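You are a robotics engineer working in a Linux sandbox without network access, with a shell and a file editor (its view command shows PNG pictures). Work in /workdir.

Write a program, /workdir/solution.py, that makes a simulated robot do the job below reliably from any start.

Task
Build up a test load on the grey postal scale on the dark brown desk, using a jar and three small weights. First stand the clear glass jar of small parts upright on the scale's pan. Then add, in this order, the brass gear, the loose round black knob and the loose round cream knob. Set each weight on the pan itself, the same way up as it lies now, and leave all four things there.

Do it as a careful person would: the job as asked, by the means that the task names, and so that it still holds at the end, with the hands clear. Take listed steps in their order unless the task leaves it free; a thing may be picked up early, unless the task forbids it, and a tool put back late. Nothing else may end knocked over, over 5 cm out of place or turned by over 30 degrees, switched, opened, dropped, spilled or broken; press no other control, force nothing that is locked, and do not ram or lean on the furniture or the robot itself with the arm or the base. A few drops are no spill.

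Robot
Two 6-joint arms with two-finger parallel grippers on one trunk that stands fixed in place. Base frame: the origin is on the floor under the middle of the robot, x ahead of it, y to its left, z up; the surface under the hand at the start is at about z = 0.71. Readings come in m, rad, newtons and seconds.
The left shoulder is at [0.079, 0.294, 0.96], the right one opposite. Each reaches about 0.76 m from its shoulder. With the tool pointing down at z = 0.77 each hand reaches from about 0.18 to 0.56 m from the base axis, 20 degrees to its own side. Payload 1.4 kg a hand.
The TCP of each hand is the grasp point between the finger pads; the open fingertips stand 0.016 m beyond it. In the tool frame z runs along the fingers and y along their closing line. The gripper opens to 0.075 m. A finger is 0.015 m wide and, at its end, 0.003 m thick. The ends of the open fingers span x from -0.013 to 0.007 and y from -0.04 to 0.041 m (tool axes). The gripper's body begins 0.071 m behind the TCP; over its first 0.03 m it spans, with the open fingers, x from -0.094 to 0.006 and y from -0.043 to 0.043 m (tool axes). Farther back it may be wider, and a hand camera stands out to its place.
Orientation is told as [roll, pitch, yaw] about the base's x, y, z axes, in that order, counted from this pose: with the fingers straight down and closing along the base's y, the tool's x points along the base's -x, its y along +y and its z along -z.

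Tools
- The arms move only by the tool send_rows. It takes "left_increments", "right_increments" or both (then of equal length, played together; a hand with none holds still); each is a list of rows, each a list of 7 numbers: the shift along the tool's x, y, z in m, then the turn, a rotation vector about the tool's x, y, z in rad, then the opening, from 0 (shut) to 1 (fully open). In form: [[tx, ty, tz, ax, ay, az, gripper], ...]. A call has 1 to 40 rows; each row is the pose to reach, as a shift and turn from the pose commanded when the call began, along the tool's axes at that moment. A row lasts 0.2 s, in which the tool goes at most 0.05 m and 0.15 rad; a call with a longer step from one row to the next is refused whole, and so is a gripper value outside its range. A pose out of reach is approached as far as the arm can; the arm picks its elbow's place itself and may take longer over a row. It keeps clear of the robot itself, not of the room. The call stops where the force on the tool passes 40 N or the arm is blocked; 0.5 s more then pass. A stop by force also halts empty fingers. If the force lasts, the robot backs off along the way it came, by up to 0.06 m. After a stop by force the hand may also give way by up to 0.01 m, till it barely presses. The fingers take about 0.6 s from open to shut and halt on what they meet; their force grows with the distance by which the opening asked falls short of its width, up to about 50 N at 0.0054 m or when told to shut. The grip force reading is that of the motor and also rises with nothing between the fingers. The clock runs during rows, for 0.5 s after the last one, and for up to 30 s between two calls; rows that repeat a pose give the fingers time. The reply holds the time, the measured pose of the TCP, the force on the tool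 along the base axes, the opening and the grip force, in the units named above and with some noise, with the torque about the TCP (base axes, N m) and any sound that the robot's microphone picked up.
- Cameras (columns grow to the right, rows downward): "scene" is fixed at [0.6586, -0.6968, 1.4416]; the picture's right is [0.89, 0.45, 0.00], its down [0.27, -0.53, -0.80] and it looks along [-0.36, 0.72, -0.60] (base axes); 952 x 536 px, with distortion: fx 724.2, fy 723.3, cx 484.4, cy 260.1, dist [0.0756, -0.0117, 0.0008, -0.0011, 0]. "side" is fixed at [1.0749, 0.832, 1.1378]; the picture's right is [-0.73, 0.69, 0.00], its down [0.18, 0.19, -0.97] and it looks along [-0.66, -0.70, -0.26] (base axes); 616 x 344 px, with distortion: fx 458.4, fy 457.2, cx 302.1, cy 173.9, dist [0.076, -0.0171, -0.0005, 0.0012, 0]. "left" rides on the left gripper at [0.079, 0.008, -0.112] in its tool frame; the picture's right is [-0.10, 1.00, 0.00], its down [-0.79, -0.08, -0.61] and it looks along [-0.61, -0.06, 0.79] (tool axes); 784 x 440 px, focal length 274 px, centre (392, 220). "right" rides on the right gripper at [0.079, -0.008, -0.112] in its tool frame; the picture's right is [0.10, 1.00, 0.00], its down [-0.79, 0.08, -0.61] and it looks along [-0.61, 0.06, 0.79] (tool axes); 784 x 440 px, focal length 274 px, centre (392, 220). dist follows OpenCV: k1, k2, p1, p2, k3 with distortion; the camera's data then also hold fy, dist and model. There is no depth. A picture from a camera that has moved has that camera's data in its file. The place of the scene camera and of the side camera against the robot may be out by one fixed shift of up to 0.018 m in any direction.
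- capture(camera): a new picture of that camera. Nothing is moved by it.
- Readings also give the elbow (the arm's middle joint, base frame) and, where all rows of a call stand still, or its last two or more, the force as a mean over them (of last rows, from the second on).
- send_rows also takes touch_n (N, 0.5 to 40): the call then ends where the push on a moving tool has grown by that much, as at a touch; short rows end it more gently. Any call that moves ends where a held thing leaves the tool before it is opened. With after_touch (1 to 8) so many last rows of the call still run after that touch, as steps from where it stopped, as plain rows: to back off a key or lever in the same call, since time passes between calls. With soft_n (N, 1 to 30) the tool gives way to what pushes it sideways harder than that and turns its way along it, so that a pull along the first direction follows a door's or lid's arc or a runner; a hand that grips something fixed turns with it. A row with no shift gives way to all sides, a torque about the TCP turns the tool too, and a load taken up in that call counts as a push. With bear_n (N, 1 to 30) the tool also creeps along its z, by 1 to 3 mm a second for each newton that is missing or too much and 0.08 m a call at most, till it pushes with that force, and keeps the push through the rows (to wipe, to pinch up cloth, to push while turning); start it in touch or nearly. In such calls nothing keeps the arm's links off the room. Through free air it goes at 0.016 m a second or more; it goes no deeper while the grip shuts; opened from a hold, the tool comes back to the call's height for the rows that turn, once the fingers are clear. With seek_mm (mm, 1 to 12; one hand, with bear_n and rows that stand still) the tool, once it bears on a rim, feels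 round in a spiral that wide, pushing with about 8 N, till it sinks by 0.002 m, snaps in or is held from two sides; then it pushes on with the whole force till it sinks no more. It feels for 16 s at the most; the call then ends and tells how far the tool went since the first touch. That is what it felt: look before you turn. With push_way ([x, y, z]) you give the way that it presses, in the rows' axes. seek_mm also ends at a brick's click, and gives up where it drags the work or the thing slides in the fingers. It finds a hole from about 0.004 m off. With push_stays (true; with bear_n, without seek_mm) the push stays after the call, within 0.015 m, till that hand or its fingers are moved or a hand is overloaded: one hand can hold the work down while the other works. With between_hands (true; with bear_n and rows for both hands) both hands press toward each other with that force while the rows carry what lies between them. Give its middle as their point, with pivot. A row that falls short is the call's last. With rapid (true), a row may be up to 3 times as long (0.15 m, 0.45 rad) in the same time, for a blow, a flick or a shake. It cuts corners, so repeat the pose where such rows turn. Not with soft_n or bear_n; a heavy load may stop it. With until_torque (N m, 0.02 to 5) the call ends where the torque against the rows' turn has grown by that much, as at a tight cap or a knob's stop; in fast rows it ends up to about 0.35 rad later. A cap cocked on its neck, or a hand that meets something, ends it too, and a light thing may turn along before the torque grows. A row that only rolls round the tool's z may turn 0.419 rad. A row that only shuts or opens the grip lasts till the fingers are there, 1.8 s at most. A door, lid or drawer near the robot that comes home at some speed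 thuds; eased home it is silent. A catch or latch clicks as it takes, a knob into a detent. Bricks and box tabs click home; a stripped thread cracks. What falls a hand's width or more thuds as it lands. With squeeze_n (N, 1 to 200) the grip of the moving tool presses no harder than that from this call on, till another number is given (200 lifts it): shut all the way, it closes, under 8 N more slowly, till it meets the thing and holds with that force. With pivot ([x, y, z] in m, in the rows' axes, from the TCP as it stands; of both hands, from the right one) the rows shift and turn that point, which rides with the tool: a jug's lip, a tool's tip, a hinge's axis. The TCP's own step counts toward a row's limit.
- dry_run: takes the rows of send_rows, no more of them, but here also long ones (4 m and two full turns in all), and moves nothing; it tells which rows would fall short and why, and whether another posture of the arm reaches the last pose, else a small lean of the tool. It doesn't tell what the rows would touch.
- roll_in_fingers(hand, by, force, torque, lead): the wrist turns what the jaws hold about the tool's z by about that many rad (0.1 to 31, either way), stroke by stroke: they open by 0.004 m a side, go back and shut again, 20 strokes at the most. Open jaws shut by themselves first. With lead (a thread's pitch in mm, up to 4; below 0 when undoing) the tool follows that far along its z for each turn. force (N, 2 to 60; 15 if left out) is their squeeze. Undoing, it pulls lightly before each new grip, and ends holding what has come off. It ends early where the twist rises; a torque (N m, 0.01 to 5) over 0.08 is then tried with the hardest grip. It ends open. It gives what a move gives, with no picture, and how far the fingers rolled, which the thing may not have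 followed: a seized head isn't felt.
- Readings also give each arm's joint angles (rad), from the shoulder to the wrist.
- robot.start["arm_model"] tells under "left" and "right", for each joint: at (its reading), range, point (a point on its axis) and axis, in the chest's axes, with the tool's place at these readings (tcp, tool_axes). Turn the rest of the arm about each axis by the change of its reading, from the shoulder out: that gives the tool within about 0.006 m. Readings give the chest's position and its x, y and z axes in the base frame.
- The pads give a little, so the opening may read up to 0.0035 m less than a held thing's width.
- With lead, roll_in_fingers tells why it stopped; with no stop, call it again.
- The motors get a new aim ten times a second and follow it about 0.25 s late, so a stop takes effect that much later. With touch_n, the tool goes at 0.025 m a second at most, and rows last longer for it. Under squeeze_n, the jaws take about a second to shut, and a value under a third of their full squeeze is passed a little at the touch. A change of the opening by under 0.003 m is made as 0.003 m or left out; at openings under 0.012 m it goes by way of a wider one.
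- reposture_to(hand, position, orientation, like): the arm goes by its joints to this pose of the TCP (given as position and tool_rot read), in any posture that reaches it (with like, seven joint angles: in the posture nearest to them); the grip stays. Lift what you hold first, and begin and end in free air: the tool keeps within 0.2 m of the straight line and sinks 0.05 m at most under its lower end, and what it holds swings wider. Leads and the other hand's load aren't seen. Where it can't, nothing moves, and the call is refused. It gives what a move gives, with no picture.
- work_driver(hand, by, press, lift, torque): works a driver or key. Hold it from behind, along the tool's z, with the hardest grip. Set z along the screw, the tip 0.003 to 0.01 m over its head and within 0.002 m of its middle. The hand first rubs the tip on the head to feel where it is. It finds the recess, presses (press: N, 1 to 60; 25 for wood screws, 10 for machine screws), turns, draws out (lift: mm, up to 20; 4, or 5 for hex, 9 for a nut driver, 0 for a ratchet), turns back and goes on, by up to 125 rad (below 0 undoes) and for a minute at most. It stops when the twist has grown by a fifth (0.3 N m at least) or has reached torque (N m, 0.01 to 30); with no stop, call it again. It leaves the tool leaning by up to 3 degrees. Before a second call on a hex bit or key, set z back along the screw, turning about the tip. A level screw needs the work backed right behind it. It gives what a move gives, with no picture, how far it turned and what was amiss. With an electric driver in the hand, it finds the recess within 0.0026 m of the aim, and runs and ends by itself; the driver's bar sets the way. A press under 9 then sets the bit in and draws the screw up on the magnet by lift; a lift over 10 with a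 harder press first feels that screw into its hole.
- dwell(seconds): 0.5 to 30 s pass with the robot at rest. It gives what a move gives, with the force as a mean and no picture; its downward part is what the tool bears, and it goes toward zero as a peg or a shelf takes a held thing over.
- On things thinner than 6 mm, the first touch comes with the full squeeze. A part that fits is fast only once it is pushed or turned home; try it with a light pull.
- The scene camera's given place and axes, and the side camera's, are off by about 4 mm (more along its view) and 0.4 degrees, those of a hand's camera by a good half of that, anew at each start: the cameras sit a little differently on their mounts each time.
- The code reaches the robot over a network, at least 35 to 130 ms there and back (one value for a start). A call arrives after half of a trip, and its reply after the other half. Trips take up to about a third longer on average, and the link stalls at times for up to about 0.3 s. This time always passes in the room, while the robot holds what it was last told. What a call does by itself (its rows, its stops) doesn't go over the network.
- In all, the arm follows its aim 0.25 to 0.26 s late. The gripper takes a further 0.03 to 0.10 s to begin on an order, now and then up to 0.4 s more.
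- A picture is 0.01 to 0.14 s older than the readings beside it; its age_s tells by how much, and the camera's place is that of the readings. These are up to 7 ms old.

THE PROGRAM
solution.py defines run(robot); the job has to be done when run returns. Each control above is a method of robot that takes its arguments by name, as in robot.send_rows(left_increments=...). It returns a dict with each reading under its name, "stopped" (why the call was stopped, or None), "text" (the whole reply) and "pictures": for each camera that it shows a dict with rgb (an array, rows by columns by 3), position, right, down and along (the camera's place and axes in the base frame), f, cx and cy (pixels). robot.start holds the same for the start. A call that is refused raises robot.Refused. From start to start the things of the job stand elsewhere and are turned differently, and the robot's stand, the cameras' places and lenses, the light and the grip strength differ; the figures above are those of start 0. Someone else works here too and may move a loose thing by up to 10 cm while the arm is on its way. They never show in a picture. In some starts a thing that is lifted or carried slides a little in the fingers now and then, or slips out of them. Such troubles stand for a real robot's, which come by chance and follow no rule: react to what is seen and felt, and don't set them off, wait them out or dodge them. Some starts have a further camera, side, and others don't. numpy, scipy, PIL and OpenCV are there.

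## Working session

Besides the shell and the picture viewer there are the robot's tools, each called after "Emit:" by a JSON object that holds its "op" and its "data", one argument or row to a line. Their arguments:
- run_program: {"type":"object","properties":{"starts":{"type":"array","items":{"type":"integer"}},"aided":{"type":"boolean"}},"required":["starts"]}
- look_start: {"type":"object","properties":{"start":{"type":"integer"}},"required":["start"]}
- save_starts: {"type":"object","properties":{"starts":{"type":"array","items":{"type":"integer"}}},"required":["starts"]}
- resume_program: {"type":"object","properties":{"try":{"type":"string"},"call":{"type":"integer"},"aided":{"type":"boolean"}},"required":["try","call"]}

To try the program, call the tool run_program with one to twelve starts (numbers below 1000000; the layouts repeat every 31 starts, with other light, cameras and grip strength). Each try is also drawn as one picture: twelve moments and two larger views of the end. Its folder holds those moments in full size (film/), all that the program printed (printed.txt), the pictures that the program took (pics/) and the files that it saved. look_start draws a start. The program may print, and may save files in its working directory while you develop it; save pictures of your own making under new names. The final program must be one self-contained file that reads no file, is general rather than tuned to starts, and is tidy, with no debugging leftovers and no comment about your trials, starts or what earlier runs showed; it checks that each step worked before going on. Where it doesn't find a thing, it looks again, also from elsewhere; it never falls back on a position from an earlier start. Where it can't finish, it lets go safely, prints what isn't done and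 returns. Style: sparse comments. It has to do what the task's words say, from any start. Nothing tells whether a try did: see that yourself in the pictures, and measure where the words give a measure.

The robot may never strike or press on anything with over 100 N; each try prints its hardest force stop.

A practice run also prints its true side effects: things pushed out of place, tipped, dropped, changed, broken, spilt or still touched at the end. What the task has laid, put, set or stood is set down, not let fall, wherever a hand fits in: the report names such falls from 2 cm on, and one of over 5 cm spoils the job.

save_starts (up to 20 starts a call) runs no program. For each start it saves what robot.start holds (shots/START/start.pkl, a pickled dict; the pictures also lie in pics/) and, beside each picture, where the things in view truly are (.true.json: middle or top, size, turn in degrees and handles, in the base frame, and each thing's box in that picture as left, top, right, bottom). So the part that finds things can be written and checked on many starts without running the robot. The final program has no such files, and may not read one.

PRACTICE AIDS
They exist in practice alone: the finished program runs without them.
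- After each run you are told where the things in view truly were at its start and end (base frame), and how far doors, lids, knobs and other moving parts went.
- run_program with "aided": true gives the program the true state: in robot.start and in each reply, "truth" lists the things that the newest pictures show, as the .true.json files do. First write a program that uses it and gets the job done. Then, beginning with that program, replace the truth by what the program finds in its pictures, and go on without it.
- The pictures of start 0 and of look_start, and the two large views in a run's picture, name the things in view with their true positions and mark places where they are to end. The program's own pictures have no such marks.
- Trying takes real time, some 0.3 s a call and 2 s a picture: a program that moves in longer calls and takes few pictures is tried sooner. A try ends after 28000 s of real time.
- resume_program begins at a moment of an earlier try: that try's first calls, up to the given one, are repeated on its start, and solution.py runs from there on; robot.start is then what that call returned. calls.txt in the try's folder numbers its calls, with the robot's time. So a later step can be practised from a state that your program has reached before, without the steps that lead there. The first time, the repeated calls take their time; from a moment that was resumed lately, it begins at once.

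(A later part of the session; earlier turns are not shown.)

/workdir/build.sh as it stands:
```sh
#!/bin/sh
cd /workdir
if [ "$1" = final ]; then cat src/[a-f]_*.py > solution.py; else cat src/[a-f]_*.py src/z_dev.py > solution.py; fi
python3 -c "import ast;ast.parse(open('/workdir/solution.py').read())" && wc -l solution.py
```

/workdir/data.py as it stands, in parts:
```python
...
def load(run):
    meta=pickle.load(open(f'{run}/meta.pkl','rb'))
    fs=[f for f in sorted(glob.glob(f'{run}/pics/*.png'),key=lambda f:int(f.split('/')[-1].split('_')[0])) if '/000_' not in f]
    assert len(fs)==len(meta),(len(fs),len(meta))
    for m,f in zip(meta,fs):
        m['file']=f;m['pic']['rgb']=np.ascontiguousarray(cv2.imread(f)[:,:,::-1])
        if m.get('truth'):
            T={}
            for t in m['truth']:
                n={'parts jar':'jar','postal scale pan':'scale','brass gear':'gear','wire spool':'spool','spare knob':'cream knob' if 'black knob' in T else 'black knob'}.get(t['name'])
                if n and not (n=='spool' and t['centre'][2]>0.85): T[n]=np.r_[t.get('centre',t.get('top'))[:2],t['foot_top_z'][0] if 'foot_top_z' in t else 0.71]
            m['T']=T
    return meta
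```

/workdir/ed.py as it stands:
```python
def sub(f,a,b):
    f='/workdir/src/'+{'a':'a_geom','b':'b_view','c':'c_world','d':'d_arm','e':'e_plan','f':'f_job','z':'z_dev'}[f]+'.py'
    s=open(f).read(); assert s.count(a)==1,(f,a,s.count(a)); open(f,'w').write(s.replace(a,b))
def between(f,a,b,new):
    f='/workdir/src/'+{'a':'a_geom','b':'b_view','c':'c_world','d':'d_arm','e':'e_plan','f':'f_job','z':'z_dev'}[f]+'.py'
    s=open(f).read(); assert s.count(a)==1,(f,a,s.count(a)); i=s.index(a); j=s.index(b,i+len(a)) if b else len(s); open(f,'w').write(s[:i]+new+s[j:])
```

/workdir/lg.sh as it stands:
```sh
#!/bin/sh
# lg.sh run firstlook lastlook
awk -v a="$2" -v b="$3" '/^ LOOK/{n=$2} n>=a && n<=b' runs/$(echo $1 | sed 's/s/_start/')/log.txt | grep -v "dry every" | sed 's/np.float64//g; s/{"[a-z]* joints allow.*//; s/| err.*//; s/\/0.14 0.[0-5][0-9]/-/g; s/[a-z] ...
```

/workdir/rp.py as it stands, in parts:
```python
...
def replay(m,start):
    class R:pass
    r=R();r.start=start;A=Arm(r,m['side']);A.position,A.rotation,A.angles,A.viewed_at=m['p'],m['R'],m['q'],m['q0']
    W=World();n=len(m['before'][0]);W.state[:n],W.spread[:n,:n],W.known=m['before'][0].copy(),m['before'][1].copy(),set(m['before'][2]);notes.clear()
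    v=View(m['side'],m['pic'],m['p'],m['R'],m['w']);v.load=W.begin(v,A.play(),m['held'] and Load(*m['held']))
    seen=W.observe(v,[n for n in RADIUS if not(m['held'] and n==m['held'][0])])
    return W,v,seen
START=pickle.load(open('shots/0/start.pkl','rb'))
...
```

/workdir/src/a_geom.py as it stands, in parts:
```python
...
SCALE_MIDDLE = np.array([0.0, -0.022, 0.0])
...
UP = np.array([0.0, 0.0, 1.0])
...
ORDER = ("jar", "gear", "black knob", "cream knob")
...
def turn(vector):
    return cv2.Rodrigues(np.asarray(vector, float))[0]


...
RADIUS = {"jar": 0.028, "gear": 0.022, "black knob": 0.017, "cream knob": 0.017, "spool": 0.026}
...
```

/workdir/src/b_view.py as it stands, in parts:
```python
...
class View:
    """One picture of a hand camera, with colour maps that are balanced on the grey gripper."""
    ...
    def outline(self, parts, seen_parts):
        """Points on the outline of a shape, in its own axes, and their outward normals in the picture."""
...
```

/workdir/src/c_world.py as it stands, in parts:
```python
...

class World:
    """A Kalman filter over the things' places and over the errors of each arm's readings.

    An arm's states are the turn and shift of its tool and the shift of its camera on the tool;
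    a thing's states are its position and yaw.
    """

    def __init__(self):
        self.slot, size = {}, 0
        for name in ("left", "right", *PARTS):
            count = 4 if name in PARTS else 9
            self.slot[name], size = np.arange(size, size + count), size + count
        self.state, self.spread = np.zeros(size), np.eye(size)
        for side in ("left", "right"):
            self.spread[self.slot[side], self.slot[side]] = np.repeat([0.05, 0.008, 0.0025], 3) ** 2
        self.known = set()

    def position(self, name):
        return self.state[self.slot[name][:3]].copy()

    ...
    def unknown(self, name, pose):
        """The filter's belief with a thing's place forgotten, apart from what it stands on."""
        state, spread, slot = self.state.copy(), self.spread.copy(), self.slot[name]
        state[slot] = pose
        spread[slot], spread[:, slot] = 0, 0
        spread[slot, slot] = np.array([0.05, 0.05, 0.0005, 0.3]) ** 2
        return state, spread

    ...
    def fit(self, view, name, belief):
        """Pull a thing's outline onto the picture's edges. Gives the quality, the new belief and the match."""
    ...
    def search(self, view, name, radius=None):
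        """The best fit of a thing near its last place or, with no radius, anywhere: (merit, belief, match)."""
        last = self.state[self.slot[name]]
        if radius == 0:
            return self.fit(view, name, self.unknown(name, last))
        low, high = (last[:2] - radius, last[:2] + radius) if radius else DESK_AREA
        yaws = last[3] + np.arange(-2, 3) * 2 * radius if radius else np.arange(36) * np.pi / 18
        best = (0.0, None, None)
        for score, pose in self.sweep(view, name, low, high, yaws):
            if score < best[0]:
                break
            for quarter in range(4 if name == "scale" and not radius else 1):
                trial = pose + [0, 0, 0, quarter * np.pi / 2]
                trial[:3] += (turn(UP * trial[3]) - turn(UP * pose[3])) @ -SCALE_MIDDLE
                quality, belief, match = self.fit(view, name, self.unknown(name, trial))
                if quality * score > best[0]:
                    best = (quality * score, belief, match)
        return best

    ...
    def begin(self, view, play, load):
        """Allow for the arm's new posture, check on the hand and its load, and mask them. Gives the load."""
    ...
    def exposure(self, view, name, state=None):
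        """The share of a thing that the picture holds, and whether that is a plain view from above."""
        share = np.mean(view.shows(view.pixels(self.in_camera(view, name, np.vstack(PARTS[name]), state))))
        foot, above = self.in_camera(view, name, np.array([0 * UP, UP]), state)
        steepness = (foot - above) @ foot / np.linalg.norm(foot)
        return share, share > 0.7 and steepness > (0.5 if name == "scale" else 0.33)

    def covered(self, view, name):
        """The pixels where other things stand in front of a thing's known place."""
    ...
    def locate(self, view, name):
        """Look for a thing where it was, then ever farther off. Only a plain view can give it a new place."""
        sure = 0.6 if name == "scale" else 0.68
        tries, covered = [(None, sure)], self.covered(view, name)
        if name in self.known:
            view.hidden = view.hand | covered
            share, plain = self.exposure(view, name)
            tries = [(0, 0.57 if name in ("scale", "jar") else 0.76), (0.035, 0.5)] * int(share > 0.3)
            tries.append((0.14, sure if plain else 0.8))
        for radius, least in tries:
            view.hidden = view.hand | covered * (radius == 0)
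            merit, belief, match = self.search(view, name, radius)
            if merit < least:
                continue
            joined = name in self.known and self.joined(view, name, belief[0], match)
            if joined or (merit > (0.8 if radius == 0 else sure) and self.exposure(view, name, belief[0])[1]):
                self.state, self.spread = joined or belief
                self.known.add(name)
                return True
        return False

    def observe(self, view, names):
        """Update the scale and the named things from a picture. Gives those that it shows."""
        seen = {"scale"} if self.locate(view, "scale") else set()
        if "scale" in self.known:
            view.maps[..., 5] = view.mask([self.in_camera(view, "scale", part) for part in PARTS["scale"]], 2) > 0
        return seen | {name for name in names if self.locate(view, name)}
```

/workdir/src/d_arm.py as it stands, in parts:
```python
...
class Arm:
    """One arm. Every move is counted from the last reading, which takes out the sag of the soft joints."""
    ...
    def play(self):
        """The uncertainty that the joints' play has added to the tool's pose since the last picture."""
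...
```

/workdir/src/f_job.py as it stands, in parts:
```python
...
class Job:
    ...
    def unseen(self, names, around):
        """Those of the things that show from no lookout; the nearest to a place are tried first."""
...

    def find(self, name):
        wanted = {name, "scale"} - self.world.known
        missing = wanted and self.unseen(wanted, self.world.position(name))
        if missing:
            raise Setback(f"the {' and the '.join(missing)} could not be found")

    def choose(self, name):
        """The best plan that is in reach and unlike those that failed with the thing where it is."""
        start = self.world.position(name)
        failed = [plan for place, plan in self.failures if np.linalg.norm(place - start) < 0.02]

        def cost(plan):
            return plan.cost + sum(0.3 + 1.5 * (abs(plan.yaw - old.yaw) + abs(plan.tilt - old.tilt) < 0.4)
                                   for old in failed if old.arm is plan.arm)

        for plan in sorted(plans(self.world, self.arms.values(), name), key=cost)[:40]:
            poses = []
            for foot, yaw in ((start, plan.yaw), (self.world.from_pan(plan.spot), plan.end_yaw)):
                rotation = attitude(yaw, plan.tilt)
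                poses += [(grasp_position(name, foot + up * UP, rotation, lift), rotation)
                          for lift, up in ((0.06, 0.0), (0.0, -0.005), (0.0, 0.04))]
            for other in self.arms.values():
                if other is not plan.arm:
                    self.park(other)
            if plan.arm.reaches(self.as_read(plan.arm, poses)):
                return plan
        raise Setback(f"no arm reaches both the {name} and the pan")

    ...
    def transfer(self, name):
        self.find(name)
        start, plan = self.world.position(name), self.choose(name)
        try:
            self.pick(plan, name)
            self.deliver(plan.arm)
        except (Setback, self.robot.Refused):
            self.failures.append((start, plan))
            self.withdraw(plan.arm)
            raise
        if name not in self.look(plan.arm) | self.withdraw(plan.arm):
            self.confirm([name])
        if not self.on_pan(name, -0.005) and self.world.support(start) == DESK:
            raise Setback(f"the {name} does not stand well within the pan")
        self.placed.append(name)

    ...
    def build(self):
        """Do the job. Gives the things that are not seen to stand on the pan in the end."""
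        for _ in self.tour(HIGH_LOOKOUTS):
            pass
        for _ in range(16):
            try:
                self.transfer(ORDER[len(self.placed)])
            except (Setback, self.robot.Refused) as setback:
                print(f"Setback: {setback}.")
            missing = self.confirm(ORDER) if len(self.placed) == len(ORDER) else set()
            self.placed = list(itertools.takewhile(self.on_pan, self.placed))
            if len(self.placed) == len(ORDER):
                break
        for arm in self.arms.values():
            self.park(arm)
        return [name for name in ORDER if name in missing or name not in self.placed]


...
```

View /workdir/v/a.jpg

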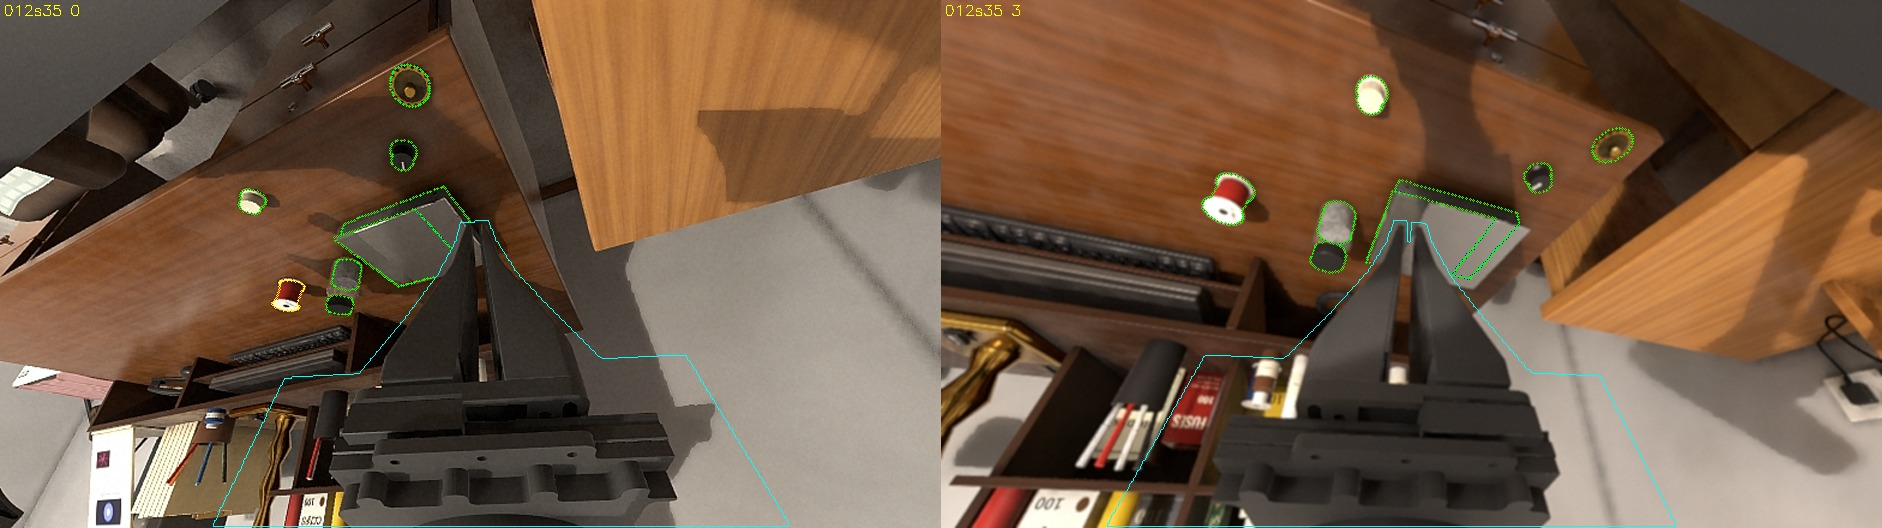

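```bash
cd /workdir; export OMP_NUM_THREADS=1; cat data.py; cat > t_quart.py <<'E'
import sys,time
from rp import *
runs=sorted(glob.glob('runs/01[12]_start*'))[int(sys.argv[1])::2]
for run in runs:
    M=load(run)[:4]
    out=[]
    for m in M:
        pan=[t for t in m['truth'] if t['name']=='postal scale pan']
        if not pan: out.append('   -');continue
        W,v,seen=replay(m,START)
        if 'scale' not in W.known: out.append(' unk');continue
        v.hidden=v.hand|W.covered(v,'scale')
        pose=W.state[W.slot['scale']].copy();r={}
        t=time.process_time()
        for q in range(4):
            trial=pose+[0,0,0,q*np.pi/2];trial[:3]+=(turn(UP*trial[3])-turn(UP*pose[3]))@-SCALE_MIDDLE
            r[int(round(trial[3]/(np.pi/2)))%4]=W.fit(v,'scale',W.unknown('scale',trial))[0]
        out.append(' '.join('%2d'%(100*r[q]) for q in range(4))+' e%.1f'%W.exposure(v,'scale')[0])
    print(run[5:],' | '.join(out),'%.2fs'%(time.process_time()-t))
E
python3 t_quart.py 0 > /tmp/q0 & python3 t_quart.py 1 > /tmp/q1; wait; cat /tmp/q0 /tmp/q1
```

```text
import pickle,glob,cv2,numpy as np
def load(run):
    meta=pickle.load(open(f'{run}/meta.pkl','rb'))
    fs=[f for f in sorted(glob.glob(f'{run}/pics/*.png'),key=lambda f:int(f.split('/')[-1].split('_')[0])) if '/000_' not in f]
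    assert len(fs)==len(meta),(len(fs),len(meta))
    for m,f in zip(meta,fs):
        m['file']=f;m['pic']['rgb']=np.ascontiguousarray(cv2.imread(f)[:,:,::-1])
        if m.get('truth'):
            T={}
            for t in m['truth']:
                n={'parts jar':'jar','postal scale pan':'scale','brass gear':'gear','wire spool':'spool','spare knob':'cream knob' if 'black knob' in T else 'black knob'}.get(t['name'])
                if n and not (n=='spool' and t['centre'][2]>0.85): T[n]=np.r_[t.get('centre',t.get('top'))[:2],t['foot_top_z'][0] if 'foot_top_z' in t else 0.71]
            m['T']=T
    return meta
011_start17 87 58 66 41 e0.8 | 93 53 71 35 e0.9 | 97 52 63 33 e1.0 | 98 69 59 46 e0.8 0.13s
011_start19 97 62 68 35 e0.8 | 97 50 73 39 e0.9 | 98 54 59 30 e1.0 | 96 57 62 43 e0.9 0.12s
011_start39 96 74 73 49 e0.7 | 97 74 65 60 e0.7 | 95 54 58 40 e1.0 | 94 72 74 58 e0.5 0.11s
011_start44 97 67 64 46 e1.0 | 96 73 70 47 e0.7 | 97 54 62 35 e1.0 | 92 62 71 38 e0.8 0.13s
012_start31 97 62 65 51 e0.8 | 97 52 67 33 e1.0 | 84 51 59 33 e0.8 | 97 56 60 38 e0.9 0.13s
012_start33 97 72 70 50 e1.0 | 95 68 72 44 e0.8 | 90 51 60 37 e0.9 | 91 53 71 35 e1.0 0.14s
012_start35 66 64 80 34 e0.7 | 90 60 72 43 e0.8 | 83 54 70 36 e0.9 | 94 62 63 50 e0.8 0.13s
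012_start38 97 63 62 47 e1.0 | 94 57 59 44 e0.8 | 95 53 56 33 e1.0 | 95 58 72 36 e0.9 0.14s
012_start41 95 49 58 42 e1.0 | 97 50 73 39 e0.9 | 97 46 63 35 e1.0 | 97 51 56 43 e0.9 0.15s
012_start46  unk |  unk | 96 54 64 36 e1.0 | 91 52 72 29 e1.0 0.14s
011_start18 95 68 62 49 e1.0 | 94 67 63 54 e0.7 | 95 52 58 35 e1.0 | 93 60 76 39 e0.8 0.13s
011_start36 95 67 63 50 e1.0 | 96 64 64 49 e0.8 | 96 56 56 34 e1.0 | 88 63 77 39 e0.8 0.14s
011_start43  unk | 98 49 71 34 e0.9 | 98 52 61 35 e1.0 | 97 55 60 42 e0.9 0.13s
011_start45 92 60 55 46 e0.8 | 95 52 70 34 e1.0 | 97 37 60 34 e1.0 | 97 37 61 46 e0.8 0.14s
012_start32 96 57 70 43 e0.9 | 96 51 70 40 e0.8 | 95 45 65 30 e1.0 | 97 49 60 41 e0.9 0.13s
012_start34 93 57 61 42 e0.9 | 93 58 74 43 e0.9 | 96 49 63 37 e0.9 | 96 56 53 40 e0.9 0.13s
012_start37 95 70 71 48 e0.7 | 96 67 70 46 e0.8 | 96 49 65 35 e1.0 | 95 60 60 43 e0.8 0.13s
012_start40 97 63 65 48 e0.8 | 97 70 58 53 e0.8 | 96 53 60 37 e1.0 | 93 65 74 47 e0.8 0.16s
012_start42 89 67 71 40 e0.8 | 94 61 71 42 e0.8 | 96 51 54 33 e0.9 | 98 58 58 47 e0.8 0.13s
012_start47 95 61 70 39 e0.8 | 95 57 70 38 e0.9 | 97 51 58 36 e1.0 | 97 51 64 36 e1.0 0.15s
```

```bash
cd /workdir; export OMP_NUM_THREADS=1; cp -r src src_012; python3 - <<'E'
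from ed import *
sub('c','''class World:
''','''def quarter_turns(pose):
    """The four poses of the scale that have much the same outline."""
    return [np.r_[pose[:3] + (turn(UP * pose[3]) - turn(UP * yaw)) @ SCALE_MIDDLE, yaw]
            for yaw in pose[3] + np.arange(4) * np.pi / 2]


class World:
''')
sub('c','''            for quarter in range(4 if name == "scale" and not radius else 1):
                trial = pose + [0, 0, 0, quarter * np.pi / 2]
                trial[:3] += (turn(UP * trial[3]) - turn(UP * pose[3])) @ -SCALE_MIDDLE
''','''            for trial in quarter_turns(pose) if name == "scale" and not radius else [pose]:
''')
sub('c','''        self.known = set()
''','''        self.known, self.votes = set(), np.zeros(4)
''')
sub('c','''                self.known.add(name)
                return True
        return False
''','''                self.known.add(name)
                if name == "scale" and not joined:
                    self.votes[:] = 0
                return True
        return False

    def weigh_turns(self, view):
        """Let a picture vote on which way round the scale stands."""
        view.hidden = view.hand | self.covered(view, "scale")
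        fits = [self.fit(view, "scale", self.unknown("scale", pose))
                for pose in quarter_turns(self.state[self.slot["scale"]])]
        self.votes += [fit[0] for fit in fits]
        best = self.votes.argmax()
        if best:
            (self.state, self.spread), self.votes = fits[best][1], np.roll(self.votes, -best)
''')
sub('c','''        if "scale" in self.known:
            view.maps''','''        if "scale" in self.known:
            if self.votes[0] < self.votes[1:].max() + 0.6 and self.exposure(view, "scale")[1]:
                self.weigh_turns(view)
            view.maps''')
E
cat > t_seq.py <<'E'
"""replay the first looks of runs in sequence"""
from rp import *
for a in sys.argv[2:]:
  for run in sorted(glob.glob('runs/'+a.replace('s','_start'))):
    M=load(run);W=World();out=[]
    for m in M[:int(sys.argv[1])]:
        class R:pass
        r=R();r.start=START;A=Arm(r,m['side']);A.position,A.rotation,A.angles,A.viewed_at=m['p'],m['R'],m['q'],m['q0']
        v=View(m['side'],m['pic'],m['p'],m['R'],m['w']);W.begin(v,A.play(),None);seen=W.observe(v,list(RADIUS))
        out.append('%.2f'%W.state[W.slot['scale'][3]])
    T={};[T.update(m.get('T',{})) for m in M[:int(sys.argv[1])]]
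    print(run[5:],*out,W.votes,*['%s%s'%(n[:2],((W.position(n)-T[n])*1000).round().astype(int)[:2]) for n in T if n in W.known])
E
python3 t_seq.py 5 012s35 012s46 011s43;  ./lg.sh 012s38 0 100 170 | grep -n -E "EASE|SETBACK|F \[-?[0-9]{2}|, -?[0-9]{2}\.[0-9]\] w" | head -30
```

```text
012_start35 3.20 6.28 6.27 6.27 6.26 [3.484 2.541 2.802 1.856] ja[  1 -10] sc[ 5 -9] ge[ 7 -6] bl[ 6 -7] cr[ 1 -7] sp[ -3 -10]
012_start46 0.00 0.00 -0.03 -0.01 -0.01 [1.884 0.882 1.357 0.634] ja[ 3 -6] sc[ 5 -7] ge[ 9 -6] bl[ 6 -6] cr[ 6 -7]
011_start43 0.00 6.20 6.24 6.26 6.26 [1.958 1.036 1.347 0.631] ja[ -4 -14] sc[  4 -14] ge[  7 -10] bl[  3 -12] cr[ -1 -14] sp[ -3 -16]
60:EASE right
62:RELEASE right
117:EASE left
119:RELEASE left
169:EASE left
171:RELEASE left
222:EASE right
224:RELEASE right
```

```bash
cd /workdir; export OMP_NUM_THREADS=1; python3 - <<'E'
import pickle,numpy as np
m=pickle.load(open('runs/012_start38/meta.pkl','rb'));last=None
for i,x in enumerate(m):
    p=[(t.get('top'),t.get('yaw')) for t in x['truth'] if t['name']=='postal scale pan']
    if p and p!=last: print(i,p);last=p
E
./lg.sh 012s38 0 100 150 | sed -n 38,66p
```

```text
0 [([0.48, -0.16, 0.751], 0.0)]
 est-true sc[-1 0 0] ja[-2 0 0] ge[ 0 -1 1] bl[-1 0 0] cr[-1 -1 0] sp[-2 -1 0]
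 t25.9 r n3 d [0. 0. 0.] p [ 0.5173 -0.3553 0.7707] F [-5.0, 0.7, 0.5] w 0.0552 51.6 
 t26.9 r n2 d [ -6.6 -0.7 -16.7] p [ 0.5081 -0.3555 0.7726] F [-3.1, 0.9, -3.2] w 0.0552 51.5 
 t27.9 r n2 d [-13.9 0.5 -12.3] p [ 0.514 -0.3559 0.7857] F [-3.5, 0.6, -4.0] w 0.0552 52.2 
 LOOK 8 0.7s scale/0 0.93, spool/0 0.99 
 est-true sc[-1 0 0] ge[ 0 -1 1] bl[-1 0 0] cr[-1 -1 0] sp[-2 -1 0] HELD [ 0.516 -0.354 0.723 0.824] [-4.2 -0.3 1.3] slid 0.6
DELIVER right
CARRY right [ 0.5212 -0.1941 0.8093] 0.2257
 t29.6 r n2 d [ -5.8 -0.6 -15.4] p [ 0.5151 -0.3548 0.8018] F [-2.7, 0.3, -5.9] w 0.0552 52.9 
 t32.1 r n9 d [ -8.2 82.4 -30.9] p [ 0.5189 -0.2746 0.8336] F [-6.7, -0.9, -3.7] w 0.0552 52.0 
 LOOK 9 0.7s scale/0 0.96, spool/0 0.99 
 est-true sc[-1 0 0] ge[ 0 -1 1] bl[-1 0 0] cr[-1 -1 0] sp[-2 -1 0] HELD [ 0.52 -0.276 0.772 0.873] [-3.8 -0.6 1.3] slid 0.2
 t35.4 r n10 d [-11.5 81.4 5.5] p [ 0.5253 -0.1926 0.8374] F [-9.7, -3.7, -1.5] w 0.0552 51.9 
 LOOK 10 0.7s scale/0 0.96, 
 est-true sc[-1 0 0] ge[ 0 -1 1] bl[-1 0 0] cr[-1 -1 0] HELD [ 0.527 -0.196 0.776 0.876] [-3.3 -0.5 0.6] slid -0.6
 t37.3 r n3 d [ 6.1 3.1 14.3] p [ 0.5267 -0.1916 0.8244] F [-2.5, -0.6, 0.0] w 0.0552 51.5 
 t38.0 r n1 d [2.8 2. 1.7] p [ 0.5241 -0.1909 0.8207] F [-8.0, -2.5, -2.1] w 0.0552 51.8 
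 LOOK 11 0.6s scale/0 0.95, 
 est-true sc[-1 0 0] ge[ 0 -1 1] bl[-1 0 0] cr[-1 -1 0] sp[-2 -1 0] HELD [ 0.525 -0.194 0.759 0.86 ] [-3.5 -1. 2. ] slid 0.9
SET_DOWN right [ 0.5211 -0.1942 0.8088]
 t40.1 r n4 d [3.2 1.2 9.5] p [ 0.5266 -0.1899 0.8127] F [-1.8, -1.6, -1.9] w 0.0552 52.1 
 t41.1 r n2 d [3.2 0.6 3. ] p [ 0.5271 -0.1898 0.8126] F [5.1, 0.3, 1.9] w 0.0552 52.5 
EASE right
 t41.8 r n1 d [-0.4 -0. -0.9] p [ 0.5271 -0.1898 0.8125] F [3.3, 0.4, 1.1] w 0.0552 51.5 
RELEASE right
 t43.2 r n3 d [0. 0. 0.] p [ 0.5289 -0.1894 0.8115] F [2.5, 0.0, 0.4] w 0.075 0.1 
 t45.4 r n8 d [ -3.2 -2.4 -116.1] p [ 0.4886 -0.1983 0.9128] F [-0.1, -1.2, -2.3] w 0.075 0.1 
 LOOK 12 0.3s scale/0 0.97, jar/0 0.92, 
 est-true sc[-1 0 0] ja[-2 -1 0] ge[ 0 -1 1] bl[-1 0 0] cr[-1 -1 0]
```

```bash
cd /workdir; export OMP_NUM_THREADS=1; python3 - <<'E'
from ed import *
between('f','    def find(self, name):','    def choose(','''    def find(self, name):
        """Look all over the desk for a thing and the scale, if their places aren't known. Gives those not found."""
        for _ in range(2):
            if {name, "scale"} - self.world.known:
                self.unseen({name, "scale"} - self.world.known, self.world.position(name))
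        return {name, "scale"} - self.world.known

''')
sub('f','''        self.find(name)
        start, plan''','''        start, plan''')
sub('f','''            try:
                self.transfer(ORDER[len(self.placed)])
''','''            missing = self.find(ORDER[len(self.placed)])
            if missing:
                print(f"The {' and the '.join(missing)} could not be found.")
                break
            try:
                self.transfer(ORDER[len(self.placed)])
''')
E
sed -n '/def find/,/def choose/p;/def build/,$p' src/f_job.py; ./build.sh; python3 -c "import solution"
```

```text
    def find(self, name):
        """Look all over the desk for a thing and the scale, if their places aren't known. Gives those not found."""
        for _ in range(2):
            if {name, "scale"} - self.world.known:
                self.unseen({name, "scale"} - self.world.known, self.world.position(name))
        return {name, "scale"} - self.world.known

    def choose(self, name):
    def build(self):
        """Do the job. Gives the things that are not seen to stand on the pan in the end."""
        for _ in self.tour(HIGH_LOOKOUTS):
            pass
        for _ in range(16):
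            missing = self.find(ORDER[len(self.placed)])
            if missing:
                print(f"The {' and the '.join(missing)} could not be found.")
                break
            try:
                self.transfer(ORDER[len(self.placed)])
            except (Setback, self.robot.Refused) as setback:
                print(f"Setback: {setback}.")
            missing = self.confirm(ORDER) if len(self.placed) == len(ORDER) else set()
            self.placed = list(itertools.takewhile(self.on_pan, self.placed))
            if len(self.placed) == len(ORDER):
                break
        for arm in self.arms.values():
            self.park(arm)
        return [name for name in ORDER if name in missing or name not in self.placed]


def run(robot):
    left_over = Job(robot).build()
    if left_over:
        print(f"Not done, or not seen on the pan: {', '.join(left_over)}.")
    else:
        print("The jar, the gear and both knobs stand on the pan.")
1114 solution.py
```

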